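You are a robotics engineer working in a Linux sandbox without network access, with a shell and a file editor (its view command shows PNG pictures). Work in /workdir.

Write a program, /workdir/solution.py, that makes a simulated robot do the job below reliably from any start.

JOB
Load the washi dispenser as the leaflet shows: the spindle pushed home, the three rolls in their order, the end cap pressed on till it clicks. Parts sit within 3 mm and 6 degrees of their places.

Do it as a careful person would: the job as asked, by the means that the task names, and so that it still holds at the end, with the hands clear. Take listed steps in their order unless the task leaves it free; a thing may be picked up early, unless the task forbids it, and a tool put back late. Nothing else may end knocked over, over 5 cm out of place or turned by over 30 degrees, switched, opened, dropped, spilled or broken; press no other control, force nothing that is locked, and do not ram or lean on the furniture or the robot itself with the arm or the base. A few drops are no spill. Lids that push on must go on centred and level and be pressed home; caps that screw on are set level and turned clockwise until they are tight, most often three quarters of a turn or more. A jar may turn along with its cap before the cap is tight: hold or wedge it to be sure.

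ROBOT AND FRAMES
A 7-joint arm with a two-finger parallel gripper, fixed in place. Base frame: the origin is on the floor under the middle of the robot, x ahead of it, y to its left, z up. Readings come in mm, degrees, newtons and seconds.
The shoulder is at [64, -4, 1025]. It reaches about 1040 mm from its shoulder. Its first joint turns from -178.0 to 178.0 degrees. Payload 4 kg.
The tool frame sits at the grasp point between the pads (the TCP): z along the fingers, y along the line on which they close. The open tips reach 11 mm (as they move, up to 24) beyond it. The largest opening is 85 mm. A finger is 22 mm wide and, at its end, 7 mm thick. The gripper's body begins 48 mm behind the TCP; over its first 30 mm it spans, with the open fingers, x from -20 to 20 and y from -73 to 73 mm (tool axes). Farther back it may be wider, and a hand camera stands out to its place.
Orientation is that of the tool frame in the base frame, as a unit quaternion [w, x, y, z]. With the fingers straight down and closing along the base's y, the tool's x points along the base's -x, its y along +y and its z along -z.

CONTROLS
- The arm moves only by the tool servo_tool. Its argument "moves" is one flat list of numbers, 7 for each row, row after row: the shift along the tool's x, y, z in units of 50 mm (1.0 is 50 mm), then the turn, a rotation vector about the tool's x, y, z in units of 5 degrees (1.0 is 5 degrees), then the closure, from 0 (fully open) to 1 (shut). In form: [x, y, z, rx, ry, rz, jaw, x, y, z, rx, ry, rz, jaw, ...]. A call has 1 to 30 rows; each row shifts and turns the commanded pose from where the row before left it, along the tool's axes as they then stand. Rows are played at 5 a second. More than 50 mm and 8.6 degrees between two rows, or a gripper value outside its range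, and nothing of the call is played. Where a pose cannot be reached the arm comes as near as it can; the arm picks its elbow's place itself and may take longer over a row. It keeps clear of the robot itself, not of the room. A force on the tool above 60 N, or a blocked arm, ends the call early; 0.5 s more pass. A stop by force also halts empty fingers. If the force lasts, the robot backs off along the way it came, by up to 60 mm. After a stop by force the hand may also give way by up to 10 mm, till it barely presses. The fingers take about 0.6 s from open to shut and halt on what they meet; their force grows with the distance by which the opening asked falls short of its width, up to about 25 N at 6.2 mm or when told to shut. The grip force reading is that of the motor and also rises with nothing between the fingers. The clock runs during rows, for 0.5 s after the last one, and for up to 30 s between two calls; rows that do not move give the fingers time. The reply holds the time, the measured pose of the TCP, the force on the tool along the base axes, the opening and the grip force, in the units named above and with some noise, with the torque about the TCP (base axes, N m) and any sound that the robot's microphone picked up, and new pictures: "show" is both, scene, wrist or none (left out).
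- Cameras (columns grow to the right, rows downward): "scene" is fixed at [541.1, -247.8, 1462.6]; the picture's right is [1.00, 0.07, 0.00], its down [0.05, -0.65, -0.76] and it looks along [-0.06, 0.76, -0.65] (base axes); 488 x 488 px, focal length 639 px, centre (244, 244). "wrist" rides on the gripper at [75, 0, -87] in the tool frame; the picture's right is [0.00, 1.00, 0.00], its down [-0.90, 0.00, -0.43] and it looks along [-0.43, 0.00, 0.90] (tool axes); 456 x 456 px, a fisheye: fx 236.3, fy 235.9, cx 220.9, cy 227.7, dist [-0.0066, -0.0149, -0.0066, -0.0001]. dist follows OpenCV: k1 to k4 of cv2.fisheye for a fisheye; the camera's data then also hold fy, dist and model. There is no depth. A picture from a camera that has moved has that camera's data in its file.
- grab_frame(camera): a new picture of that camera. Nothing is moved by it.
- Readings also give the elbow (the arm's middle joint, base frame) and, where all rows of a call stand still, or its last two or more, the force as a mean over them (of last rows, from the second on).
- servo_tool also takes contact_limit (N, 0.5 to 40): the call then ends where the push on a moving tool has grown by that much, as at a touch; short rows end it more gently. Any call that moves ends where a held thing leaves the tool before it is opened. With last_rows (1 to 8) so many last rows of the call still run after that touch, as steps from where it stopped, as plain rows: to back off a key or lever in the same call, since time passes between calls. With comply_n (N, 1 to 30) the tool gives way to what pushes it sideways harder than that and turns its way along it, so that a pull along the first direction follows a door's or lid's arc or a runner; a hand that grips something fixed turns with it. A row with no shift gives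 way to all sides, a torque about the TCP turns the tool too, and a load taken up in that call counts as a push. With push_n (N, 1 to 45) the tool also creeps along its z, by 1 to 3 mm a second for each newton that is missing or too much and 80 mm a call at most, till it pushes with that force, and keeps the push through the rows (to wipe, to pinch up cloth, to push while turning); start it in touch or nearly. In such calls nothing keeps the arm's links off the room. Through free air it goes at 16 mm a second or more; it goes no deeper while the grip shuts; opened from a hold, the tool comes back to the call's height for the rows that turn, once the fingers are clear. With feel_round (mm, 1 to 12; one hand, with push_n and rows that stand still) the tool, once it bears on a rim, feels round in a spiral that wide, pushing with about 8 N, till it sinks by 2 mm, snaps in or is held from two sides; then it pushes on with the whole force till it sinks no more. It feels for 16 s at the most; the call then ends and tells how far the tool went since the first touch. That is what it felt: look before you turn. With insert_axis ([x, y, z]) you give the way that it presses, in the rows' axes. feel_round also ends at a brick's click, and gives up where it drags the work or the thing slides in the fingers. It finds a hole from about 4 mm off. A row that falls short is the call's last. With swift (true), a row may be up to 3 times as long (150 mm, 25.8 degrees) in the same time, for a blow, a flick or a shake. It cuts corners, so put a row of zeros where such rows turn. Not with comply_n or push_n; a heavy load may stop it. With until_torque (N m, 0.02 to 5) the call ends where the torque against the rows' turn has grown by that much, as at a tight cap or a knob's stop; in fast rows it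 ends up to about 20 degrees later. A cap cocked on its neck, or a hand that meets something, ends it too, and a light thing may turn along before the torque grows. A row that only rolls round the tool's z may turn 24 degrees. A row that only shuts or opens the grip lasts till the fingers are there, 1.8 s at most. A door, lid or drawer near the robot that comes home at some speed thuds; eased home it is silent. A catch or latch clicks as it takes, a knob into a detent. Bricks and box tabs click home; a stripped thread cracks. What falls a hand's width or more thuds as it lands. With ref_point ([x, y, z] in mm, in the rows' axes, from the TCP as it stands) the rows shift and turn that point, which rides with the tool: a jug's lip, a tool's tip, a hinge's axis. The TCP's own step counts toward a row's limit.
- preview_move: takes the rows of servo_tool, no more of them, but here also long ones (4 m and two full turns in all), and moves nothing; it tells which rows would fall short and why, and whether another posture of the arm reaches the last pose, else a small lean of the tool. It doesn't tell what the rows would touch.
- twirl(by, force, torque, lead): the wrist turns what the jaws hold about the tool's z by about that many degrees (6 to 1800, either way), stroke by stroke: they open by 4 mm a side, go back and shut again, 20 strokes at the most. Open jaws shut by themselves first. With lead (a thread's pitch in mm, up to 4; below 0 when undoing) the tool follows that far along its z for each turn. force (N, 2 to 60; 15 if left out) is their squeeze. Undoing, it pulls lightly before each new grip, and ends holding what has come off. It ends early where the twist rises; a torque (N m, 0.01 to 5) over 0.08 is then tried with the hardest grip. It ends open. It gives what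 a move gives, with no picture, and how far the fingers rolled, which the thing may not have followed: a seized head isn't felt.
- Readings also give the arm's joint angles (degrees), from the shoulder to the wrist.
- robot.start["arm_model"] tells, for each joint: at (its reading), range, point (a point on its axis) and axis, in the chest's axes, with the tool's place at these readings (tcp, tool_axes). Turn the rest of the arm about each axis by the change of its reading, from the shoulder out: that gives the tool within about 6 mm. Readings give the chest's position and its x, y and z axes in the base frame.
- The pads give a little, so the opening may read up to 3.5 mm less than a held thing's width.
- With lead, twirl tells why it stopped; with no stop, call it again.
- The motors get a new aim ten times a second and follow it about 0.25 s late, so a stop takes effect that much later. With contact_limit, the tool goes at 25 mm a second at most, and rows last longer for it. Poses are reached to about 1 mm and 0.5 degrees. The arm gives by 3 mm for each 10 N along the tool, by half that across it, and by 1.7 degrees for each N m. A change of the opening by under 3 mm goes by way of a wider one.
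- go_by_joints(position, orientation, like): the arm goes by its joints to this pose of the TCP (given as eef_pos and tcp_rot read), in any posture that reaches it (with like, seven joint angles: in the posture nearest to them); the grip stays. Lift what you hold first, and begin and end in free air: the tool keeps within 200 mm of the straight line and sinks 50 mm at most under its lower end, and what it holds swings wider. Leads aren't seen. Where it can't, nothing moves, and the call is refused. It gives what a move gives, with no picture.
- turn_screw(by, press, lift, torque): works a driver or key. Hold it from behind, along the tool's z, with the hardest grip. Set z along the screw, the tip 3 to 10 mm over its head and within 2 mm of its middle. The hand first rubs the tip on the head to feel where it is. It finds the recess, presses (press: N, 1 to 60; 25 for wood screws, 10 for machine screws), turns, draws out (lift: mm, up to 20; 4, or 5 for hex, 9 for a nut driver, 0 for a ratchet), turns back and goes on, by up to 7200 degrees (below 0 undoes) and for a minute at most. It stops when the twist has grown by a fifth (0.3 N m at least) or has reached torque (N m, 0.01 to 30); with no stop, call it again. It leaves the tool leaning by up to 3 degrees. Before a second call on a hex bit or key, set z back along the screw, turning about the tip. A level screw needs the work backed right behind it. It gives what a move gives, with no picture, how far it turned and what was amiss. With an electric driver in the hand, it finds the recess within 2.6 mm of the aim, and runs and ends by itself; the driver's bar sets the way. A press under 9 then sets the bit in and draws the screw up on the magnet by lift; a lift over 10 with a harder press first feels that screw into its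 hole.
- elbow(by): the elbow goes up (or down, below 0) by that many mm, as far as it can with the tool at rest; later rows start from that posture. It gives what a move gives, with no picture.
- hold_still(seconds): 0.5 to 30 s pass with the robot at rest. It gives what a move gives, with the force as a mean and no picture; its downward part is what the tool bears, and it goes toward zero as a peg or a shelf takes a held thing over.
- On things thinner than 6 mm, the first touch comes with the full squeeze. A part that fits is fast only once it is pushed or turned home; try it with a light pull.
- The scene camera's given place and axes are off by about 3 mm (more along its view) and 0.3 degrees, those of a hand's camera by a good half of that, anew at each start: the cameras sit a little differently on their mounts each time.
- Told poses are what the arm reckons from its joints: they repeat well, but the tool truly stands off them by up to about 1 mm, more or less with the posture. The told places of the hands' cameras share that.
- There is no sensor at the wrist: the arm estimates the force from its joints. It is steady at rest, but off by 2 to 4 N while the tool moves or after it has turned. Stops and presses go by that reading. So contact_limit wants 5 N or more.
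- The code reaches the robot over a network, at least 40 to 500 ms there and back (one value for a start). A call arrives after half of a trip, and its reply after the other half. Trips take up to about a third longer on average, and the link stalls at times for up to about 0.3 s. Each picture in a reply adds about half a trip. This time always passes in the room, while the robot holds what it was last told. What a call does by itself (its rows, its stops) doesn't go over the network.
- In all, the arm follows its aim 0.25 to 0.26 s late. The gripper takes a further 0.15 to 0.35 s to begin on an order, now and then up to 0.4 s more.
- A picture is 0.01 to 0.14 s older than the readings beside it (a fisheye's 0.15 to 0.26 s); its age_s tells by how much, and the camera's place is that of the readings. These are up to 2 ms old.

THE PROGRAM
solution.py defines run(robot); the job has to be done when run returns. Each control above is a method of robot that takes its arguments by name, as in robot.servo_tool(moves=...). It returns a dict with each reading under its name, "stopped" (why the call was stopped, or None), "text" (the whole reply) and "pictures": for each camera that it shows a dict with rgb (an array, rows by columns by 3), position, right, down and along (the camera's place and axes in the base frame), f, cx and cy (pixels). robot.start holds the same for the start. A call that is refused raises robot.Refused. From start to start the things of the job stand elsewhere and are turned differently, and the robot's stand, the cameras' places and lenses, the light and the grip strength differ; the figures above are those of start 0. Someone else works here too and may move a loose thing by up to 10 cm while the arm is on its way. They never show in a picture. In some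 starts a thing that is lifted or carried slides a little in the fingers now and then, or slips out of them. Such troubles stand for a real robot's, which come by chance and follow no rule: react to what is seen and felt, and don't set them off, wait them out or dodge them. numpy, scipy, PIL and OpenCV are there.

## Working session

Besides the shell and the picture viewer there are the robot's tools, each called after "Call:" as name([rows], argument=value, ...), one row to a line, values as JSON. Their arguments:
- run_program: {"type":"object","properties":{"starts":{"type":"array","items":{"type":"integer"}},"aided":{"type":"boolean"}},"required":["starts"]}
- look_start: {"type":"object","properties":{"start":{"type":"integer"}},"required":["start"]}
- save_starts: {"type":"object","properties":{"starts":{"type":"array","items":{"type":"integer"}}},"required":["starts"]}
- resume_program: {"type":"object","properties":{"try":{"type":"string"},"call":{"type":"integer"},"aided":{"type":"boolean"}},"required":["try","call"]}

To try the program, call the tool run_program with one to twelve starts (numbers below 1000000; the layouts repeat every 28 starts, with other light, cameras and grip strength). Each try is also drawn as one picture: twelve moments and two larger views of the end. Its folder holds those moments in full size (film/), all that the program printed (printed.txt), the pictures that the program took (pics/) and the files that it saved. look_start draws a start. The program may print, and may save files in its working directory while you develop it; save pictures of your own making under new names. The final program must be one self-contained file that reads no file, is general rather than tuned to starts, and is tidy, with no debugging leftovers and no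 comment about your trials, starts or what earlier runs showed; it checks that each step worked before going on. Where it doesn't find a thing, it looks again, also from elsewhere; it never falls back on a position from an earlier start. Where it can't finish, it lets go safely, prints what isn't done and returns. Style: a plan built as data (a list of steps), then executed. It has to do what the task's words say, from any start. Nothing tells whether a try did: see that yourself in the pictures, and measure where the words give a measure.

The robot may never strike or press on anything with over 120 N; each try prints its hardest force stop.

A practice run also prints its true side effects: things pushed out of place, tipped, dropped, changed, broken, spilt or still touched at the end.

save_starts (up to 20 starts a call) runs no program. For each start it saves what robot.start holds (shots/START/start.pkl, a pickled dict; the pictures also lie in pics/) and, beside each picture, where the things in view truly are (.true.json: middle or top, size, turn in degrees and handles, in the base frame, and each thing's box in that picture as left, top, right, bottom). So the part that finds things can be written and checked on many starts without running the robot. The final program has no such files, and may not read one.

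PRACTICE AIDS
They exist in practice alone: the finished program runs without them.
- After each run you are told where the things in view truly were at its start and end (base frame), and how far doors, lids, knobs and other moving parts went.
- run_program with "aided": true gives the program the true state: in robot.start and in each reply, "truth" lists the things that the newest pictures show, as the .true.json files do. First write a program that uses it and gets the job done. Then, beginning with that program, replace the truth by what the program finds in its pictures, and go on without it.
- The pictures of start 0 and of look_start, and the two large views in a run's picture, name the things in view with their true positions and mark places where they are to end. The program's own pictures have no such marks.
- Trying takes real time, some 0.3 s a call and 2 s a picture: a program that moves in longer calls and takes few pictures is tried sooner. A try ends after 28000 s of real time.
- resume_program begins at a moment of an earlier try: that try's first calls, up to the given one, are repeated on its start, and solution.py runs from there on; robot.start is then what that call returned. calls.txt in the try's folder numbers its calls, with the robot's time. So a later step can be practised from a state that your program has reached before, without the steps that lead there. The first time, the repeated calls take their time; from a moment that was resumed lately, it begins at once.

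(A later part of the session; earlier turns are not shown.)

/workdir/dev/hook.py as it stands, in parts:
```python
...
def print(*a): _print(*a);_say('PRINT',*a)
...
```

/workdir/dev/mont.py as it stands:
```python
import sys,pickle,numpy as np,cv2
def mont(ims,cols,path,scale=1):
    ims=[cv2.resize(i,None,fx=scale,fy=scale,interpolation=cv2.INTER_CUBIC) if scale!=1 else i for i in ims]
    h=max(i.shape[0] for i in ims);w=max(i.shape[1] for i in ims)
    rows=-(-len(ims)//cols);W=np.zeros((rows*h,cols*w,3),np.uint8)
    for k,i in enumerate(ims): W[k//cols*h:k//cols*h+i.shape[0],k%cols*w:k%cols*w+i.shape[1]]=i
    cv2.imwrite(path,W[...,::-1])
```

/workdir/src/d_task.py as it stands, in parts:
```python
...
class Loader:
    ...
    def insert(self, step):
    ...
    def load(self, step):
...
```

```bash
cd /workdir && cat src/c_arm.py src/d_task.py
```

```text
# ---------------------------------------------------------------- the arm

SHOULDER = np.array([62.0, -4.0, 1025.0])
WRIST = 309.5           # from the wrist's middle to the TCP
REACH = 715.0           # of the wrist from the shoulder, with the elbow still bent
CARRY = TABLE + 135     # height of the TCP at which a held part clears everything on the table
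OPEN = 85.0
CAMERA_BODY = Block((40, -28, -135), (112, 28, -72))


class Trouble(Exception):
    """A step did not go as planned."""


def hand_down(position, yaw):
    return axis_pose(position, heading(yaw), -Z)


def overreach(tool):
    return np.linalg.norm(carry(tool, -WRIST * Z) - SHOULDER) - REACH


def within_reach(tool):
    """The pose, leaned towards the robot as far as the arm needs."""
    hinge = np.cross(level(tool[:3, 3]), Z)
    leaned = [make_pose(tool[:3, 3], turn(lean * hinge) @ tool[:3, :3]) for lean in range(0, 40, 2)]
    return next((pose for pose in leaned if overreach(pose) <= 0), leaned[-1])


def wrist_angle(tool):
    """About what the last joint reads when the fingers point down."""
    return wrap(bearing(tool[:3, 0]) - bearing(tool[:3, 3] - SHOULDER))


def backed(tool, distance):
    return tool @ make_pose(-distance * Z)


class Arm:
    """Moves the tool to poses. Rows count from the commanded pose, which is kept as the aim."""

    def __init__(self, robot):
        self.robot = robot
        self.opening = OPEN
        self.camera_shift = np.zeros(3)
        self.sounds = []
        self.note(robot.start)
        self.aim = self.pose

    def note(self, reply):
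        w, x, y, z = reply["tcp_rot"]
        self.pose = make_pose(reply["eef_pos"], Rotation.from_quat([x, y, z, w]).as_matrix())
        self.width, self.wrist = reply["width"], reply["joint angles"][-1]
        self.sounds.append(str(reply.get("heard", "")))
        self.reply = reply

    def play(self, poses, **options):
        """One call, with a row for each pose; tells whether it ran to its end."""
        moves = []
        for pose in poses:
            moves += [*carry(inverse(self.aim), pose[:3, 3]) / 50, *turn_between(self.aim, pose) / 5,
                      1 - self.opening / OPEN]
            self.aim = pose
        self.note(self.robot.servo_tool(moves=[float(number) for number in moves], **options))
        if self.reply["stopped"]:
            self.aim = self.pose
        return not self.reply["stopped"]

    def move(self, *targets, stride=30.0, **options):
        """Go through the targets on straight lines; tells whether nothing stopped the arm."""
        poses = [self.aim]
        for target in targets:
            start = poses[-1]
            six = np.append(carry(inverse(start), target[:3, 3]), turn_between(start, target))
            count = int(max(np.linalg.norm(six[:3]) / stride, np.linalg.norm(six[3:]) / 8)) + 1
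            poses += [start @ nudge(six * (k + 1) / count) for k in range(count)]
        return all(self.play(poses[k:k + 30], **options) for k in range(1, len(poses), 30))

    def settle(self, target, **options):
        """Go to a pose near by, and make up for what the joints' friction leaves of the way."""
        for _ in range(3):
            miss = target[:3, 3] - self.pose[:3, 3]
            if np.linalg.norm(miss) < 0.4 and np.linalg.norm(turn_between(self.aim, target)) < 0.5:
                break
            if not self.move(make_pose(self.aim[:3, 3] + miss, target[:3, :3]), stride=3, **options):
                return False
        return True

    def travel(self, target, table=None):
        """Go by way of the carrying height; a long turn is made over the middle of the table."""
        first, last = (within_reach(shifted(pose, Z * max(0, CARRY - pose[2, 3]))) for pose in (self.aim, target))
        here = self.wrist + wrap(wrist_angle(first) - self.wrist)
        there = wrist_angle(last)
        if abs(there) > 170:
            there = min(there, there - 360 * np.sign(there), key=lambda angle: abs(angle - here))
        way = []
        if abs(there - here) > 45:
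            a, b = (table.middle(pose[:3, 3], pose[2, 3]) if table else pose[:3, 3] for pose in (first, last))
            for share in np.linspace(0, 1, 5):
                place = a + share * (b - a)
                way.append(within_reach(hand_down(place, bearing(place - SHOULDER) + here + share * (there - here))))
        if not self.move(first, *way, last, target):
            raise Trouble(f"the arm was stopped on its way ({self.reply['stopped']})")

    def grip(self, opening):
        self.opening = opening
        self.play([self.aim] * 3)

    def look(self):
        self.play([self.aim] * 2, show="wrist")
        return View(self.reply["pictures"]["wrist"], self.pose, self.width, self.camera_shift)

    def calibrate(self, views):
        """Learn how the camera sits on its mount from where the open fingers show in its pictures."""
        fits = [(view, *fit(view.hand, [view], view.tool, (3, 3, 3, 0.01, 0.01, 0.01), reach=7)) for view in views]
        shifts = [carry(inverse(pose), view.tool[:3, 3]) for view, pose, support in fits if support > 0.6]
        if shifts:
            shift = np.median(shifts, axis=0)
            self.camera_shift = self.camera_shift + shift
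            for view in views:
                view.eye = view.eye + view.tool[:3, :3] @ shift


# ---------------------------------------------------------------- the job

@dataclass
class Step:
    """One part to be loaded. Places are those of its origin along the dispenser's axis."""
    shape: Shape
    place: float     # where it is to end
    entry: float     # where it first meets its seat
    front: float     # where it is lined up, clear of everything
    finish: str      # "home": pushed to its stop, "place": set at its place, "click": pressed on
    diameter: float  # where the fingers take it
    hold_at: float   # where along its axis they take it
    depth: float     # how far their tips reach beyond its axis


PLAN = [
    Step(SPINDLE, place=0.0, entry=20.0, front=27.0, finish="home", diameter=24, hold_at=28, depth=7.5),
    Step(PINK, place=8.6, entry=55.5, front=70.5, finish="place", diameter=38, hold_at=6, depth=12),
    Step(GREEN, place=23.8, entry=55.5, front=70.5, finish="place", diameter=38, hold_at=6, depth=12),
    Step(PURPLE, place=39.1, entry=55.5, front=70.5, finish="place", diameter=38, hold_at=6, depth=12),
    Step(CAP, place=55.5, entry=63.5, front=70.5, finish="click", diameter=38, hold_at=6, depth=12),
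]

SURVEY = [(50, 580), (36, 580), (22, 610), (8, 650)]       # bearing and distance of each picture
PROBES = [(0, 0), (0, 1.2), (0, -1.2), (1.2, 0), (-1.2, 0)]  # sideways and upward, when a part won't go in
DROOP = make_pose(axes=turn(1.8 * Y))                      # of the spindle in its socket
FOUND = 0.36    # least rating of a thing in a search
SURE = 0.55     # least share of its edges that a close picture has to show
TOUCH = 5       # N
ATTEMPTS = 5


def along(distance):
    return make_pose(distance * X)


def rolled(angle):
    return make_pose(axes=turn(angle * X))


def grip_on(step, sense, pitch, lean):
    """The tool's pose in the frame of the part; sense is 1 if the camera is on the outer side.

    The hand is pitched outward and leaned round the axis. The pads stay behind the part's inner
    face, and the tips over the rest that it lies on.
    """
    sin_pitch, sin_lean = np.abs(np.sin(np.radians([pitch, lean])))
    depth = step.depth - 11 * sin_pitch * (step.shape is SPINDLE) - 12 * sin_lean * (1 if step.shape is SPINDLE else 0.5)
    crossing = make_pose((step.hold_at + 11 * sin_pitch) * X, turn(pitch * Y))
    return crossing @ axis_pose((finger_tip(step.diameter) - depth) * Z, sense * X, -Z)


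def hand_points(width):
    blocks = [*hand_shape(width).solids, CAMERA_BODY]
    return np.vstack([points for block in blocks for points, _ in block.edges(12.0)])


class Loader:
    def __init__(self, robot):
        self.arm = Arm(robot)
        self.table = None
        self.poses = {}    # where each thing was last seen
        self.loaded = []   # the steps that are done
        self.held = None   # the step of the part in the hand
        self.in_hand = None  # its pose in the tool frame
        self.taken_at = None  # the tool's pose when it was picked up

    # ------------------------------------------------------------ finding things

    def look(self):
        """Take a picture, and measure in it how the held part sits in the fingers."""
        view = self.arm.look()
        if self.held:
            if self.arm.width < self.held.diameter - 5:
                raise Trouble("it slipped out of the fingers")
            shape = self.held.shape
            pose, support = fit_widely(shape, [view], view.tool @ self.in_hand, (3, 0.5, 3, 0.01, 3, 0.7),
                                       self.others(shape))
            if support > 0.5:
                self.in_hand = inverse(view.tool) @ pose
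            view.covers.append((shape, view.tool @ self.in_hand))
        return view

    def others(self, shape):
        """The things known to stand on the table or to be loaded, but for this one."""
        return [(other, pose) for other, pose in self.poses.items() if other is not shape]

    def survey(self):
        views = []
        for azimuth, distance in SURVEY:
            self.arm.travel(within_reach(hand_down(heading(azimuth) * distance + Z * (TABLE + 210), azimuth + 90)))
            views.append(self.look())
        self.arm.calibrate(views)
        self.table = Table(views)
        for shape in [DISPENSER] + [step.shape for step in PLAN]:
            self.search_for(shape, views)

    def search_for(self, shape, views):
        hits = search(shape, views, self.table)
        if hits and hits[0][0] > FOUND:
            self.put(shape, hits[0][1])
        return shape in self.poses

    def find(self, shape):
        """Look along the whole table for a thing whose place isn't known, from two sides."""
        table = self.table
        for side, height in ((1, 190), (-1, 230)):
            if shape in self.poses:
                return
            views = []
            for offset in np.arange(-480, 300, 130)[::side]:
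                place = table.middle(table.along * offset, TABLE + height)
                place[:2] *= min(1, 720 / np.hypot(*place[:2]))
                self.arm.travel(within_reach(hand_down(place, bearing(side * table.along))), table)
                views.append(self.look())
            self.search_for(shape, views)
        if shape not in self.poses:
            raise Trouble(f"the {shape.name} is nowhere to be seen")

    def put(self, shape, pose):
        """Note where a thing is; what is loaded goes with the dispenser."""
        self.poses[shape] = pose
        if shape is DISPENSER:
            for step in self.loaded:
                self.poses[step.shape] = pose @ DROOP @ along(step.place)

    def follow(self, shape, views):
        """Measure a thing in close pictures; if it isn't where it was, search them for it."""
        last = self.poses.pop(shape)
        spread = (5, 5, 1.5, 0.01, 0.01, 5) if shape is DISPENSER else (5, 5, 3, 0.01, 1, 5)
        load = [(step.shape, inverse(last) @ self.poses[step.shape]) for step in self.loaded if shape is DISPENSER]

        def guesses():
            yield last
            yield from (pose for rating, pose in search(shape, views[-1:], self.table) if rating > FOUND)

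        for guess in guesses():
            others = [(part, guess @ pose) for part, pose in load]
            pose, support = fit_widely(shape, views, guess, spread, others)
            if support > SURE and rate_in_all(shape, views, pose, others) > FOUND:
                self.put(shape, turned_to_its_hole(pose, views[-1]) if shape is CAP else pose)
                return True
        return False

    # ------------------------------------------------------------ choosing a grip

    def strain(self, tool, points, obstacles):
        """Nought if the hand at this pose is well within reach and clear of the things round it."""
        points = carry(tool, points)
        gap = min((shape.distance(carry(inverse(pose), points)) for shape, pose in obstacles
                   if np.linalg.norm(pose[:3, 3] - tool[:3, 3]) < 220), default=50)
        return (8 * max(0, 8 - gap) + 1.5 * max(0, 20 - self.table.clearance(points))
                + 5 * max(0, overreach(tool)) + 0.5 * max(0, abs(wrist_angle(tool)) - 160))

    def best_lean_at_seat(self, step, grip, points):
        """The cost of loading a part that is held so, and the lean of the hand for it."""
        seat = self.poses[DISPENSER]
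        loose = [(s.shape, self.poses[s.shape]) for s in PLAN[PLAN.index(step) + 1:] if s.shape in self.poses]
        return min((abs(lean) + max(self.strain(seat @ along(x) @ rolled(lean) @ grip, points, loose)
                                    for x in (step.front, step.place)), lean) for lean in range(-18, 19, 6))

    def plan_grip(self, step):
        """The tool's pose for picking a part up, and the part's pose in the tool frame then."""
        pose, obstacles = self.poses[step.shape], self.others(step.shape)
        ways = [pose, pose @ HALF_TURN] if step.finish == "place" else [pose]
        points = hand_points(step.diameter + 14)
        options = []
        for sense in (1, -1):
            for pitch in range(-15, 16, 5):
                at_seat, _ = self.best_lean_at_seat(step, grip_on(step, sense, pitch, 0), points)
                for way in ways:
                    for lean in range(-20, 21, 4):
                        grip = grip_on(step, sense, pitch, lean)
                        tool = axis_pose(way[:3, 3], way[:3, 0]) @ rolled(lean) @ grip
                        turning = abs(wrist_angle(tool) - self.arm.wrist) + abs(
                            wrist_angle(tool) - wrist_angle(self.poses[DISPENSER] @ grip))
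                        cost = at_seat + self.strain(tool, points, obstacles) + abs(lean) + 2 * abs(pitch)
                        options.append((cost + 0.03 * turning, tool, inverse(grip)))
        return min(options, key=lambda option: option[0])[1:]

    # ------------------------------------------------------------ handling a part

    def pick(self, step):
        arm, shape = self.arm, step.shape
        arm.opening = step.diameter + 14
        height = CARRY
        for _ in range(8):
            self.find(DISPENSER)
            self.find(shape)
            tool, in_hand = self.plan_grip(step)
            hover = backed(tool, 42)
            if height < CARRY and alike(arm.aim, hover, 5, 6):
                break
            if alike(arm.aim, shifted(hover, Z * (arm.aim[2, 3] - hover[2, 3])), 25, 20):
                height = hover[2, 3]
                arm.move(hover, stride=20)
            else:
                height = CARRY
                arm.travel(within_reach(shifted(hover, Z * (CARRY - hover[2, 3]))), self.table)
            self.follow(shape, [self.look()])
        else:
            raise Trouble("it could not be made out clearly")
        arm.move(hover)
        if not arm.move(tool, stride=5, contact_limit=10) and np.linalg.norm(arm.pose[:3, 3] - tool[:3, 3]) > 3:
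            arm.move(hover)
            raise Trouble("the fingers met something on the way down")
        arm.grip(0)
        if abs(arm.width - step.diameter + 0.6) > 2.5:
            arm.grip(step.diameter + 14)
            arm.move(hover)
            raise Trouble("the fingers missed it")
        self.held, self.in_hand, self.taken_at = step, in_hand, tool
        del self.poses[shape]
        arm.move(shifted(tool, 30 * Z), stride=15)

    def release(self):
        self.arm.grip(self.held.diameter + 14)
        self.held = None
        self.arm.move(backed(self.arm.aim, 45), stride=15)

    def put_back(self):
        """Set the held part down where it was picked up."""
        step, pose = self.held, self.taken_at @ self.in_hand
        self.arm.travel(shifted(self.taken_at, 35 * Z), self.table)
        self.arm.move(self.taken_at, stride=3, contact_limit=TOUCH)
        self.release()
        self.put(step.shape, pose)

    def view_dispenser(self, axes):
        """Measure the dispenser from above, with the tool so turned in its frame; returns the pictures."""
        arm, views = self.arm, []
        for _ in range(8):
            self.find(DISPENSER)
            seat = self.poses[DISPENSER]
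            tool = seat @ make_pose(28 * X + (CARRY - seat[2, 3]) * Z - 53 * level(axes[:, 0]), axes)
            if views:
                tool = shifted(tool, 75 * min(seat[:3, 1], -seat[:3, 1], key=lambda side: side @ self.table.inward))
            tool = within_reach(tool)
            room = self.table.clearance(carry(tool, hand_points(arm.width)))
            arm.travel(shifted(tool, self.table.inward * min(0, room - 20)), self.table)
            views.append(self.look())
            if not self.follow(DISPENSER, views) or not alike(seat, self.poses[DISPENSER], 15, 10):
                views = []
            if len(views) == 2:
                return views
        raise Trouble("the dispenser could not be made out clearly")

    def seat_for(self, step, views):
        """The frame along whose axis the part goes in: the socket's, or that of the loaded spindle."""
        socket = self.poses[DISPENSER]
        if step.shape is SPINDLE:
            return socket
        pose, support = fit(SPINDLE, views, socket @ DROOP, (0.7, 0.3, 0.3, 0.01, 0.7, 1), self.others(SPINDLE), 3)
        return pose if support > 0.4 else socket @ DROOP

    def depth_of_held(self, seat):
        return (inverse(seat) @ self.arm.pose @ self.in_hand)[0, 3]

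    def insert(self, step):
        arm = self.arm
        for sideways, upward in PROBES:
            cost, lean = self.best_lean_at_seat(step, inverse(self.in_hand), hand_points(step.diameter))
            views = self.view_dispenser((rolled(lean) @ inverse(self.in_hand))[:3, :3])
            cost, lean = self.best_lean_at_seat(step, inverse(self.in_hand), hand_points(step.diameter))
            if cost > 80:
                raise Trouble("there is no room for the hand as it holds the part")
            seat = self.seat_for(step, views)

            def tool_at(x):
                return seat @ make_pose((x, sideways, upward)) @ rolled(lean) @ inverse(self.in_hand)

            arm.travel(shifted(tool_at(step.front), 48 * Z), self.table)
            if not arm.move(tool_at(step.front), stride=5, contact_limit=10):
                continue
            before = self.poses[DISPENSER]
            views.append(self.look())
            if not self.follow(DISPENSER, views) or not alike(before, self.poses[DISPENSER], 3, 2):
                continue
            seat = self.seat_for(step, views)
            arm.move(tool_at(step.entry + 4), stride=3, contact_limit=10)
            arm.settle(tool_at(step.entry + 4))
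            if self.push(step, seat):
                return
            arm.move(shifted(arm.aim, seat[:3, 0] * (step.front - self.depth_of_held(seat))), stride=4)
        raise Trouble("it would not go in")

    def push(self, step, seat):
        """Slide the lined-up part in; tells whether it got to its place."""
        arm = self.arm

        def slide_to(x, limit=TOUCH):
            way = seat[:3, 0] * (x - self.depth_of_held(seat))
            return arm.move(shifted(arm.aim, way), stride=1.5, contact_limit=limit)

        arm.sounds.clear()
        slide_to(step.entry - 6)
        if self.depth_of_held(seat) > step.entry - 3:
            return False
        slide_to(step.place - (0 if step.finish == "place" else 5))
        if step.finish == "click":
            for _ in range(9):
                if "snap" in " ".join(arm.sounds):
                    return True
                arm.move(shifted(arm.aim, -1.5 * seat[:3, 0]))
            return False
        self.look()
        if step.finish == "place":
            arm.settle(shifted(arm.pose, seat[:3, 0] * (step.place - self.depth_of_held(seat))), contact_limit=TOUCH)
        return self.depth_of_held(seat) < step.place + 2

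    def load(self, step):
        self.pick(step)
        self.insert(step)
        axes = (inverse(self.poses[DISPENSER]) @ self.arm.aim)[:3, :3]
        self.release()
        self.loaded.append(step)
        self.put(DISPENSER, self.poses[DISPENSER])
        self.view_dispenser(axes)

    def let_go(self):
        if self.held and self.arm.width > self.held.diameter - 5:
            self.put_back()
        self.held = None

    def carry_out(self, step):
        for _ in range(ATTEMPTS):
            try:
                self.load(step)
                return True
            except Trouble as trouble:
                print(f"{step.shape.name}: {trouble}")
                self.let_go()
        return False


def run(robot):
    loader = Loader(robot)
    loader.survey()
    for step in PLAN:
        if not loader.carry_out(step):
            print("Not loaded:", ", ".join(step.shape.name for step in PLAN if step not in loader.loaded))
            break
    else:
        print("The dispenser is loaded.")
    loader.arm.move(within_reach(shifted(loader.arm.aim, 60 * Z)))
```

```bash
cd /workdir && cat dev/hook.py dev/lib.py dev/t8.py; ls runs; ls dev
```

```text
# ======== dev hooks
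import pickle, sys, time, traceback
np.set_printoptions(precision=1, suppress=True, linewidth=200)
_LOG=[];_TR={};_TXT=[];_L=[None]
NAMES={DISPENSER:'washi dispenser',SPINDLE:'wooden spindle',PINK:'pink washi roll',GREEN:'green washi roll',PURPLE:'purple washi roll',CAP:'end cap'}
def _say(*a): _TXT.append(('%5.1f '%_L[0].arm.reply['time_s'] if _L[0] else '')+' '.join(str(x) for x in a))
def _rel(sh):
    d=_TR.get('washi dispenser');t=_TR.get(NAMES[sh])
    if not d or not t: return None
    H=axis_pose(np.array(d['centre'])-25.7*heading(d['yaw'])+12.5*heading(d['yaw']+90)+Z*18,heading(d['yaw']))
    return carry(inverse(H),np.array(t['centre'],float))-X*18*(sh is SPINDLE)
_note=Arm.note
def _note2(s,r):
    _note(s,r)
    for t in r.get('truth') or []: _TR[t['name']]=t
    if r.get('stopped') or r.get('heard'): _say('   stop:',str(r.get('stopped'))[:70],r.get('heard',''),np.array(r['force']))
Arm.note=_note2
_look=Arm.look
def _look2(s):
    v=_look(s);f=sys._getframe(2);L=_L[0]
    _LOG.append(dict(tag=f.f_code.co_name,cam='wrist',pic=s.reply['pictures']['wrist'],p=s.pose[:3,3],R=s.pose[:3,:3],w=s.width,truth=dict(_TR),q=s.reply['joint angles'],shift=s.camera_shift,t=s.reply['time_s'],
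        held=L.held and L.held.shape.name,in_hand=L.in_hand,poses={k.name:p for k,p in L.poses.items()},n=len(L.loaded)))
    v.k=len(_LOG)-1
    return v
Arm.look=_look2
_fw=fit_widely
def fit_widely(shape,views,guess,*a,**k):
    p,s=_fw(shape,views,guess,*a,**k);who=sys._getframe(1).f_code.co_name
    if who=='look': _say('#%d inhand'%views[-1].k,shape.name,carry(inverse(views[0].tool),p[:3,3]),'pitch %.1f sup %.2f w %.1f'%(np.degrees(np.arcsin(p[:3,0]@views[0].tool[:3,2])),s,_L[0].arm.width))
    else: _say('#%d %s'%(views[-1].k,who),shape.name,len(views),p[:3,3],'yaw %.1f moved %.1f sup %.2f rate %.2f'%(bearing(p[:3,0]),np.linalg.norm(p[:3,3]-guess[:3,3]),s,rate_in_all(shape,views,p,*a[1:2])))
    return p,s
_search=search
def search(shape,views,*a,**k):
    r=_search(shape,views,*a,**k);_say('#%d search'%views[-1].k,shape.name,' '.join('%.2f%s'%(x,p[:3,3].round().astype(int)) for x,p in r[:3]));return r
def _wrap(cls,name,post):
    f=getattr(cls,name)
    def g(s,*a,**k):
        r=f(s,*a,**k);post(s,r,*a);return r
    setattr(cls,name,g)
_wrap(Loader,'seat_for',lambda s,r,st,v:st.shape is SPINDLE or _say('  seat',carry(inverse(s.poses[DISPENSER]),r[:3,3]),turn_between(s.poses[DISPENSER],r)))
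_wrap(Loader,'pick',lambda s,r,st:_say('PICKED',st.shape.name,'sense %+d'%np.sign(s.in_hand[0,0]),'tilt %.0f'%angle_between(s.taken_at[:3,2],-Z),'w',s.arm.width,'q',np.array(s.arm.reply['joint angles']).round()))
_wrap(Loader,'push',lambda s,r,st,seat:_say('PUSHED',st.shape.name,r,(inverse(seat)@s.arm.pose@s.in_hand)[:3,3],'true',_rel(st.shape),'q',np.array(s.arm.reply['joint angles']).round()))
_wrap(Loader,'load',lambda s,r,st:_say('LOADED',st.shape.name,_rel(st.shape)))
_wrap(Loader,'survey',lambda s,r:_say('table %.1f %.0f %.0f %.0f'%(bearing(s.table.inward),s.table.front,s.table.back,s.table.end),s.arm.camera_shift))
_init=Loader.__init__
def _init2(s,r): _init(s,r);_L[0]=s
Loader.__init__=_init2
_print=print
def print(*a): _print(*a);_say('PRINT',*a)
_run=run
def run(robot):
    _LOG.clear();_TR.clear();_TXT.clear();t=time.process_time()
    try: _run(robot)
    except Exception: _print('\n'.join(l[:150] for l in traceback.format_exc().split('\n')[-9:]))
    finally:
        _say('cpu %.0f'%(time.process_time()-t),[_rel(s.shape) for s in PLAN])
        pickle.dump(_LOG,open('log.pkl','wb'));open('dev.txt','w').write('\n'.join(_TXT)+'\n')
import sys,glob,pickle,numpy as np,cv2
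sys.path.insert(0,'/workdir/dev')
from mont import mont
exec(''.join(open(f).read() for f in sorted(glob.glob('/workdir/src/*.py'))),globals())
np.set_printoptions(precision=2, suppress=True, linewidth=200)
def V(l,shift=np.zeros(3)): return View(l['pic'],make_pose(l['p'],l['R']),l['w'],shift)
def load(pat): return pickle.load(open(sorted(glob.glob(f'/workdir/runs/{pat}/log.pkl'))[-1],'rb'))
NAMES={DISPENSER:'washi dispenser',SPINDLE:'wooden spindle',PINK:'pink washi roll',GREEN:'green washi roll',PURPLE:'purple washi roll',CAP:'end cap'}
def tpose(T,sh):
    t=T[NAMES[sh]];c=np.array(t['centre'],float)
    if sh is DISPENSER: return axis_pose(c-25.7*heading(t['yaw'])+12.5*heading(t['yaw']+90)+Z*18,heading(t['yaw']))
    a=heading(t['yaw']-90)
    return axis_pose(c-a*(18 if sh is SPINDLE else 0),a)
def draw(v,items,box=None,S=3,others=(),size=None):
    if box is None:
        c=v.project(items[0][1][None,:3,3])[0].astype(int);h=size or 60
        c=c.clip(h,455-h);box=[c[0]-h,c[1]-h,c[0]+h,c[1]+h]
    box=np.array(box)
    im=cv2.resize(v.rgb[box[1]:box[3],box[0]:box[2]].astype(np.uint8),None,fx=S,fy=S,interpolation=cv2.INTER_CUBIC)
    for sh,pose in items:
        _,uv,n,_=v.outline(sh,pose,others)
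        if len(uv)<2: continue
        off,ok=nearest_edges(v.edge_image(sh.shading),uv,n,1.5)
        for q,k in zip(uv,ok&(abs(off)<.8)): cv2.circle(im,tuple(np.round((q-box[:2]+.5)*S-.5).astype(int)),1,(0,255,0) if k else (255,0,0),-1)
    return im
def calib(l):
    v=V(l);pose,sup=fit(v.hand,[v],v.tool,[3,3,3,.01,.01,.01],reach=6);return -carry(inverse(v.tool),pose[:3,3])
def perr(sh,pose,T):
    a=angle_between(pose[:3,0],T[:3,0])
    if 'roll' in sh.name: a=min(a,180-a)
    return np.linalg.norm(pose[:3,3]-T[:3,3]),a
from lib import *
SH={s.name:s for s in NAMES}
for f in sorted(glob.glob(f'/workdir/runs/{sys.argv[1]}/log.pkl')):
    L=pickle.load(open(f,'rb'));R={}
    for a,b in zip(L,L[1:]):
        if not a['held'] or b['held']!=a['held'] or 'dispenser' not in b['poses']: continue
        T=tpose(a['truth'],DISPENSER);sh=SH[a['held']];tool=make_pose(a['p'],a['R']);h=tool@b['in_hand']
        c=h[:3,3]+h[:3,0]*18*(sh is SPINDLE);e=(c-a['truth'][NAMES[sh]]['centre'])@T[:3,:3]
        d=carry(inverse(T),b['poses']['dispenser'][:3,3])
        if a['tag'] in('insert',): R.setdefault((sh.name,int(np.sign(a['in_hand'][0,0]))),[]).append([*e,*d,*(e-d)])
    print(f[14:-8],L[-1]['shift'])
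    for k,r in R.items(): print('  ',str(k).ljust(20),len(r),'held',np.mean(r,0)[:3],'disp',np.mean(r,0)[3:6],'diff',np.mean(r,0)[6:])
003_start2
004_start15
005_start15
006_start19
007_start13
008_start28
008_start29
008_start30
008_start31
008_start32
008_start33
008_start34
008_start35
008_start36
008_start37
008_start38
008_start41
009_start0
009_start13
010_start0
010_start13
010_start19
010_start26
011_start0
012_start0
013_start0
base.py
cstat.py
dfit.py
dimfit.py
e1.py
e2.py
e3.py
e4.py
e5.py
e6.py
hook.py
lib.py
mont.py
sfit.py
t1.py
t2.py
t3.py
t4.py
t5.py
t6.py
t7.py
t8.py
t9.py
```

```bash
cd /workdir && ls runs/010_start0 runs/010_start0/film | head -40; cat runs/010_start26/dev.txt | cut -c1-170 | head -120
```

```text
runs/010_start0:
calls.txt
dev.txt
film
film.png
log.pkl
pics
printed.txt
solution.py

runs/010_start0/film:
00_0s.png
01_30s.png
02_53s.png
03_70s.png
04_88s.png
05_106s.png
06_139s.png
07_165s.png
08_195s.png
09_230s.png
10_288s.png
11_330s.png
 15.0 #3 search dispenser 0.49[520 430 798] 0.21[685 -19 790]
 15.0 #3 search spindle 0.53[703 105 760] 0.39[703  77 764] 0.36[615 334 757]
 15.0 #3 search pink roll 0.65[634 339 767] 0.44[788 -74 765] 0.39[636 337 764]
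 15.0 #3 search green roll 0.62[620 154 767] 0.48[621 152 765]
 15.0 #3 search purple roll 0.61[576 187 767] 0.31[580 181 745]
 15.0 #3 search end cap 0.56[651 288 767] 0.48[651 289 767] 0.46[485 363 762]
 15.0 table 45.0 460 740 -709 [0.8 0.4 1.1]
 27.1 #4 follow spindle 1 [703.1 105.5 760.6] yaw -81.4 moved 1.1 sup 0.82 rate 0.58
 30.1 #5 follow spindle 1 [703.4 105.8 762. ] yaw -81.5 moved 1.4 sup 0.81 rate 0.59
 37.2 PICKED spindle sense -1 tilt 1 w 23.7 q [ 12.  60.  17.  53. -17.  69. 101.]
 43.6 #6 inhand spindle [26.4  0.2 17.7] pitch -1.0 sup 0.73 w 23.7
 43.6 #6 follow dispenser 1 [520.4 429.3 798.9] yaw -131.3 moved 1.3 sup 0.75 rate 0.61
 47.0 #7 inhand spindle [26.7 -0.  17.6] pitch -1.0 sup 0.75 w 23.7
 47.0 #7 follow dispenser 2 [520.3 429.2 798.4] yaw -131.3 moved 0.5 sup 0.71 rate 0.61
 53.5 #8 inhand spindle [26.1  0.1 17.8] pitch -1.0 sup 0.76 w 23.7
 53.5 #8 follow dispenser 3 [520.2 429.1 798.7] yaw -131.4 moved 0.3 sup 0.73 rate 0.62
 63.8    stop: stopped in row 12: the force on the tool changed by as much as was ask  [ 0.8 -1.9  0. ]
 65.0 #9 inhand spindle [26.1  0.2 18. ] pitch -0.7 sup 0.74 w 23.7
 65.0 PUSHED spindle True [ 1.1  0.2 -0.2] true [0.8 0.  0. ] q [ 57.  53.  29.  72. -27.  60.  24.]
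 71.4 #10 follow dispenser 1 [520.7 429.6 798.5] yaw -130.9 moved 0.8 sup 0.76 rate 0.65
 74.7 #11 follow dispenser 2 [520.7 429.6 798.3] yaw -130.8 moved 0.2 sup 0.76 rate 0.64
 74.7 LOADED spindle [ 0.8  0.  -1. ]
 80.9 #12 follow pink roll 1 [633.  339.2 768.7] yaw 110.7 moved 1.9 sup 0.73 rate 0.71
 84.0 #13 follow pink roll 1 [633.1 339.6 769. ] yaw 111.1 moved 0.5 sup 0.86 rate 0.79
 91.4 PICKED pink roll sense -1 tilt 21 w 38.1 q [ 33.  48.   8.  83. -19.  30.  98.]
 96.8 #14 inhand pink roll [ 6.   0.3 16.1] pitch -5.8 sup 0.91 w 38.1
 96.8 #14 follow dispenser 1 [520.6 429.5 798.3] yaw -130.9 moved 0.1 sup 0.78 rate 0.60
100.4 #15 inhand pink roll [ 5.9  0.2 15.9] pitch -5.9 sup 0.93 w 38.1
100.4 #15 follow dispenser 2 [520.7 429.5 798.3] yaw -130.8 moved 0.1 sup 0.72 rate 0.62
100.4   seat [-0.2 -0.   0.2] [-0.   1.1 -0.1]
106.9 #16 inhand pink roll [ 5.7 -0.  15.6] pitch -6.1 sup 0.86 w 38.1
106.9 #16 follow dispenser 3 [520.6 429.5 798.8] yaw -130.8 moved 0.5 sup 0.71 rate 0.62
106.9   seat [0.9 0.  0. ] [-0.   1.8 -0.1]
122.0 #17 inhand pink roll [ 7.   0.2 15.1] pitch -3.7 sup 0.81 w 38.1
125.3 PUSHED pink roll True [ 8.9 -0.  -0.8] true [11.  -0.1 -2. ] q [ 56.  50.  26.  79. -29.  49.  27.]
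131.4 #18 follow dispenser 1 [520.6 429.6 798.2] yaw -130.9 moved 0.6 sup 0.81 rate 0.60
134.7 #19 follow dispenser 2 [520.7 429.6 798.4] yaw -130.8 moved 0.3 sup 0.75 rate 0.61
134.7 LOADED pink roll [11.  -0.1 -2. ]
140.7 #20 follow green roll 1 [619.5 152.7 765.9] yaw 142.3 moved 1.7 sup 0.68 rate 0.55
143.7 #21 follow green roll 1 [620.  152.2 767.6] yaw 142.6 moved 1.9 sup 0.82 rate 0.68
151.1 PICKED green roll sense -1 tilt 1 w 37.5 q [ 40.  56.  47.  78. -42.  64. -25.]
156.8 #22 inhand green roll [6.5 0.1 7.6] pitch 0.2 sup 0.87 w 37.5
156.8 #22 follow dispenser 1 [520.7 429.7 798.6] yaw -131.0 moved 0.2 sup 0.81 rate 0.65
160.2 #23 inhand green roll [6.2 0.  7.7] pitch 0.1 sup 0.90 w 37.5
160.2 #23 follow dispenser 2 [520.7 429.5 798.7] yaw -130.9 moved 0.2 sup 0.74 rate 0.64
160.2   seat [ 0.1 -0.1  0. ] [-0.   1.4 -0.1]
166.8 #24 inhand green roll [6.1 0.3 7.9] pitch 0.4 sup 0.82 w 37.5
166.8 #24 follow dispenser 3 [520.7 429.3 798.9] yaw -130.9 moved 0.3 sup 0.75 rate 0.64
166.8   seat [-0.1 -0.1 -0.1] [-0.   1.6 -0. ]
179.8 #25 inhand green roll [5.5 0.3 8.3] pitch -1.9 sup 0.77 w 37.5
179.8 PUSHED green roll True [24.1  0.3 -0.2] true [23.8  0.4 -1. ] q [ 56.  53.  28.  74. -27.  58.  25.]
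186.2 #26 follow dispenser 1 [520.8 429.5 798.6] yaw -131.0 moved 0.3 sup 0.76 rate 0.63
189.5 #27 follow dispenser 2 [521.  429.7 798.6] yaw -130.8 moved 0.2 sup 0.73 rate 0.63
189.5 LOADED green roll [23.8  0.4 -2. ]
195.6 #28 follow purple roll 1 [575.3 185.4 765.6] yaw 142.6 moved 2.3 sup 0.68 rate 0.62
198.6 #29 follow purple roll 1 [575.9 185.3 767.2] yaw 142.1 moved 1.7 sup 0.84 rate 0.70
206.0 PICKED purple roll sense -1 tilt 0 w 37.5 q [ 46.  53.  48.  85. -43.  60. -26.]
211.8 #30 inhand purple roll [6.4 0.  7.4] pitch 0.6 sup 0.90 w 37.5
211.8 #30 follow dispenser 1 [520.8 429.6 798.8] yaw -131.0 moved 0.3 sup 0.87 rate 0.64
215.3 #31 inhand purple roll [6.6 0.4 7. ] pitch 0.3 sup 0.88 w 37.5
215.3 #31 follow dispenser 2 [521.  429.6 799. ] yaw -130.9 moved 0.3 sup 0.78 rate 0.64
215.3   seat [-0.1 -0.1  0.1] [-0.   1.5 -0.2]
221.8 #32 inhand purple roll [6.2 0.2 7.2] pitch 0.7 sup 0.86 w 37.5
221.8 #32 follow dispenser 3 [521.  429.6 799.3] yaw -130.8 moved 0.3 sup 0.77 rate 0.64
221.8   seat [ 0.  -0.1  0.1] [-0.   1.6 -0.1]
232.8 #33 inhand purple roll [ 6.  -0.1  7.1] pitch -3.7 sup 0.76 w 37.5
235.0 PUSHED purple roll True [39.   0.1  0.2] true [38.6  0.1 -1. ] q [ 57.  52.  28.  77. -27.  56.  26.]
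241.1 #34 follow dispenser 1 [520.7 429.5 798.7] yaw -131.0 moved 0.7 sup 0.83 rate 0.59
244.5 #35 follow dispenser 2 [521.  429.7 799.1] yaw -130.7 moved 0.6 sup 0.71 rate 0.61
244.5 LOADED purple roll [38.6  0.1 -2. ]
250.7 #36 follow end cap 1 [651.3 287.6 767.9] yaw -69.8 moved 1.0 sup 0.85 rate 0.67
253.7 #37 follow end cap 1 [651.5 286.9 767.3] yaw -69.3 moved 1.0 sup 0.90 rate 0.71
261.2 PICKED end cap sense -1 tilt 1 w 37.5 q [ 30.  60.  14.  52. -14.  68.  93.]
266.3 #38 inhand end cap [4.4 0.1 7.7] pitch 0.2 sup 0.87 w 37.5
266.3 #38 follow dispenser 1 [520.8 429.3 798.7] yaw -131.0 moved 0.6 sup 0.85 rate 0.62
269.8 #39 inhand end cap [4.6 0.2 7.5] pitch -0.2 sup 0.85 w 37.5
269.8 #39 follow dispenser 2 [521.  429.6 799.1] yaw -130.8 moved 0.5 sup 0.71 rate 0.62
269.8   seat [-0.1 -0.   0.1] [-0.   1.6 -0.2]
276.2 #40 inhand end cap [4.9 0.1 7.8] pitch 0.6 sup 0.88 w 37.5
276.2 #40 follow dispenser 3 [520.8 429.3 798.9] yaw -130.9 moved 0.4 sup 0.79 rate 0.63
276.2   seat [-0.1 -0.   0.1] [-0.   1.5 -0.1]
284.8    stop: stopped in row 3: the force on the tool changed by as much as was aske  [-0.1 -0.5  1.2]
288.7    stop: None snap [-5.4 -7.8  2.7]
288.7 PUSHED end cap True [56.8 -0.1  0.1] true [56.3 -0.5 -1. ] q [ 57.  50.  28.  80. -27.  55.  26.]
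295.4 #41 follow dispenser 1 [520.9 429.6 798.7] yaw -130.9 moved 0.3 sup 0.79 rate 0.57
298.9 #42 follow dispenser 2 [521.1 429.7 799. ] yaw -130.7 moved 0.4 sup 0.72 rate 0.59
298.9 LOADED end cap [56.3 -0.5 -2. ]
298.9 PRINT The dispenser is loaded.
300.7 cpu 25 [array([ 0.8,  0. , -1. ]), array([ 8.1,  0.1, -2. ]), array([23.8,  0.4, -2. ]), array([38.6,  0.1, -3. ]), array([56.3, -0.5, -2. ])]
```

View /workdir/start0/pics/000_scene.png

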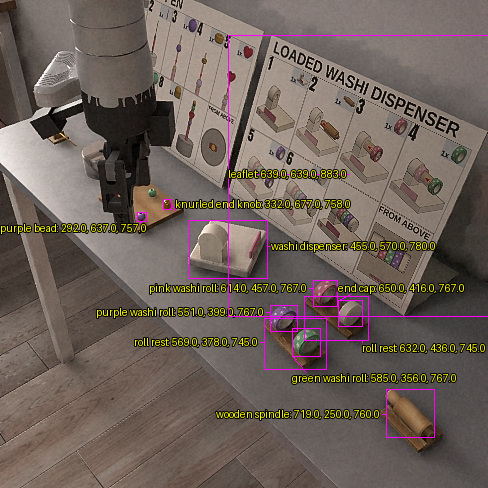

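```bash
cd /workdir && ls shots | head -40 | tr '\n' ' '; ls shots/0 shots/0/pics; cat dev/mont.py; python - <<'E'
import json,glob
for s in range(28):
    f=glob.glob(f'shots/{s}/pics/*scene.true.json')
    if not f: f=glob.glob(f'shots/{s}/**/*scene*.true.json',recursive=True)
    d=json.load(open(f[0]))
    if s==0: print(json.dumps(d)[:900])
E
```

```text
0 1 10 11 12 13 14 15 16 17 18 19 2 20 21 22 23 24 25 26 27 3 4 5 6 7 8 9 shots/0:
pics
start.pkl

shots/0/pics:
000_scene.json
000_scene.png
000_scene.true.json
000_wrist.json
000_wrist.png
000_wrist.true.json
import sys,pickle,numpy as np,cv2
def mont(ims,cols,path,scale=1):
    ims=[cv2.resize(i,None,fx=scale,fy=scale,interpolation=cv2.INTER_CUBIC) if scale!=1 else i for i in ims]
    h=max(i.shape[0] for i in ims);w=max(i.shape[1] for i in ims)
    rows=-(-len(ims)//cols);W=np.zeros((rows*h,cols*w,3),np.uint8)
    for k,i in enumerate(ims): W[k//cols*h:k//cols*h+i.shape[0],k%cols*w:k%cols*w+i.shape[1]]=i
    cv2.imwrite(path,W[...,::-1])
{"time_s": 0.0, "things": [{"name": "washi dispenser", "centre": [455.0, 570.0, 780.0], "size": [110.0, 105.0, 80.0], "yaw": 76.0, "tilt": 0, "foot_top_z": [740.0, 820.0], "box": [189, 220, 267, 278]}, {"name": "wooden spindle", "centre": [719.0, 250.0, 760.0], "size": [24.0, 24.0, 76.0], "yaw": 37.0, "tilt": 90, "foot_top_z": [747.0, 773.0], "box": [386, 389, 434, 437]}, {"name": "pink washi roll", "centre": [614.0, 457.0, 767.0], "size": [38.0, 38.0, 15.0], "yaw": -137.0, "tilt": 90, "foot_top_z": [747.0, 787.0], "box": [313, 280, 337, 306]}, {"name": "green washi roll", "centre": [585.0, 356.0, 767.0], "size": [38.0, 38.0, 15.0], "yaw": 38.0, "tilt": 90, "foot_top_z": [747.0, 787.0], "box": [292, 328, 320, 356]}, {"name": "purple washi roll", "centre": [551.0, 399.0, 767.0],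 "size": [38.0, 38.0, 15.0], "yaw": 38.0, "tilt": 90, "foot_top_z": [747.0, 787.0], "box": [270, 305, 297, 331]}
```

```bash
cd /workdir && python - <<'E'
import json,glob,sys,cv2,numpy as np,pickle
sys.path.insert(0,'dev')
from mont import mont
ims=[]
for s in range(28):
    d=json.load(open(f'shots/{s}/pics/000_scene.true.json'))
    st=pickle.load(open(f'shots/{s}/start.pkl','rb'))
    im=st['pictures']['scene']['rgb']
    b=[t for t in d['things'] if t['name']=='leaflet']
    if not b: print(s,'none');continue
    b=max(b,key=lambda t:t['box'][0])['box']
    c=im[max(0,b[1]):b[3],max(0,b[0]):b[2]]
    c=cv2.resize(c,(260,260),interpolation=cv2.INTER_CUBIC)
    c=np.clip(c*(200/np.percentile(c,90)),0,255).astype(np.uint8)
    cv2.putText(c,str(s),(2,14),0,.5,(255,0,0),1)
    ims.append(c)
mont(ims,7,'v/leaf28.png')
E
```

```text
1 none
3 none
4 none
5 none
7 none
9 none
10 none
11 none
14 none
17 none
18 none
19 none
21 none
22 none
23 none
25 none
```

View /workdir/v/leaf28.png

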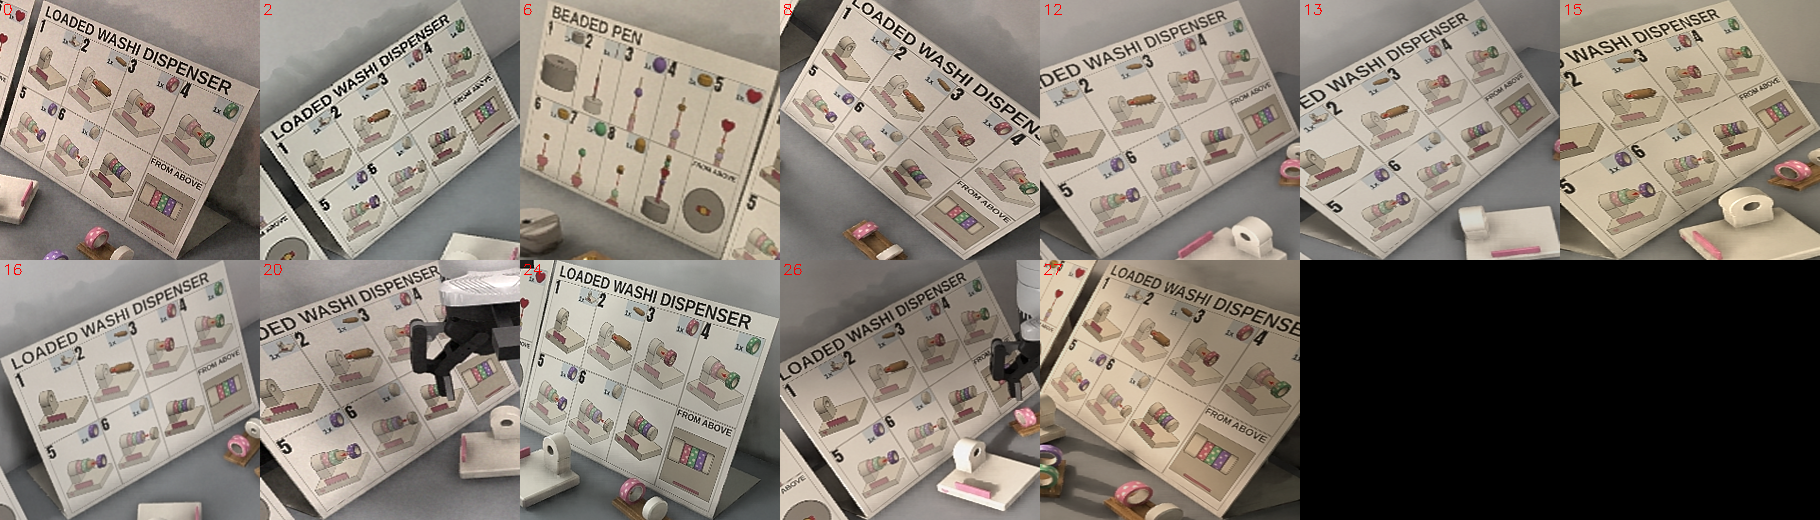

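```bash
cd /workdir && cat dev/e6.py | head -40; for r in 011 012 013; do echo == $r; cut -c1-150 runs/${r}_start0/printed.txt | head -22; done
```

```text
def run(robot):
    A=Arm(robot);A.jaw=1;u=A.R[:,0]*(1,1,0);u/=np.linalg.norm(u);p0=A.p.copy();d0=np.array(A.truth['washi dispenser']['centre'])
    def rep(t):
        o=A.o;F=np.array(o.get('mean force',o['force']));print(t,'x %.1f z %.1f cmd %.1f F %.1f Fz %.1f'%((p0-A.p)@u,A.p[2]-p0[2],(p0-A.cp)@u,F@u,F[2]),o.get('heard',''),o['stopped'] or '')
    A.go(A.cp,still=2);rep('rest')
    A.go(A.cp-Z*2.5,still=2);rep('down')
    for i in range(8):
        A.go(A.cp-u*1.5,still=2);rep('press')
    A.snap('x');print(np.array(A.truth['washi dispenser']['centre'])-d0)
    A.go(A.p+Z*1,still=2);rep('relax')
    for i in range(7):
        A.go(A.cp-u*1.5,still=2);rep('press')
    A.snap('x');print(np.array(A.truth['washi dispenser']['centre'])-d0)
== 011
rest x 0.3 z 0.7 cmd 0.0 F -0.2 Fz -0.0  
press x 0.6 z 0.5 cmd 1.5 F 1.9 Fz 0.5  
press x 2.3 z 0.4 cmd 3.0 F 1.8 Fz 1.2  
press x 4.4 z 0.3 cmd 4.5 F 1.4 Fz 0.3  
press x 5.7 z 0.0 cmd 6.0 F 1.4 Fz -0.1  
press x 6.6 z 0.0 cmd 7.5 F 1.4 Fz 0.7  
press x 8.7 z 0.1 cmd 9.0 F 2.3 Fz 0.9  
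press x 9.8 z -0.1 cmd 10.5 F 1.8 Fz 0.3  
press x 11.4 z -0.6 cmd 12.0 F 1.9 Fz 0.5  
press x 13.6 z -0.1 cmd 13.5 F 1.7 Fz 1.0  
[0. 0. 0.]
== 012
rest x -0.3 z 0.7 cmd 0.0 F 0.2 Fz -0.0  
press x 0.3 z 0.8 cmd 1.5 F 0.9 Fz 0.1  
press x 1.0 z 1.8 cmd 3.0 F 4.5 Fz 0.4  
press x 1.1 z 2.1 cmd 4.5 F 5.8 Fz -0.5  
press x 3.0 z 1.3 cmd 6.0 F 6.9 Fz -0.8 snap 
[ 0. -1.  0.]
== 013
rest x -0.3 z 0.7 cmd 0.0 F 0.2 Fz -0.0  
down x -0.3 z -0.9 cmd 0.0 F 0.1 Fz 2.5  
press x 0.3 z -1.0 cmd 1.5 F 2.2 Fz 2.8  
press x 0.8 z -0.4 cmd 3.0 F 4.8 Fz 1.2  
press x 1.1 z -0.3 cmd 4.5 F 6.5 Fz 1.1  
press x 2.1 z -0.2 cmd 6.0 F 7.9 Fz 1.2 snap 
press x 3.8 z 0.1 cmd 7.5 F 6.8 Fz 1.0  
press x 5.6 z 0.2 cmd 9.0 F 7.6 Fz 0.7  
press x 6.5 z 0.1 cmd 10.5 F 7.8 Fz 1.3  
press x 8.2 z 0.7 cmd 12.0 F 7.9 Fz 1.9  
[-1. -6.  0.]
relax x 8.2 z 1.3 cmd 8.2 F 1.6 Fz 0.2  
press x 8.3 z 1.6 cmd 9.7 F 4.3 Fz 0.1  
press x 9.1 z 2.6 cmd 11.2 F 5.1 Fz -0.0  
press x 10.4 z 2.7 cmd 12.7 F 6.4 Fz -0.3  
press x 11.9 z 2.9 cmd 14.2 F 5.4 Fz -0.1  
press x 12.1 z 3.0 cmd 15.7 F 8.1 Fz -0.2  
press x 14.4 z 3.1 cmd 17.2 F 7.7 Fz 0.8  
press x 16.0 z 3.2 cmd 18.7 F 7.8 Fz -0.3  
[ -3. -13.   0.]
```

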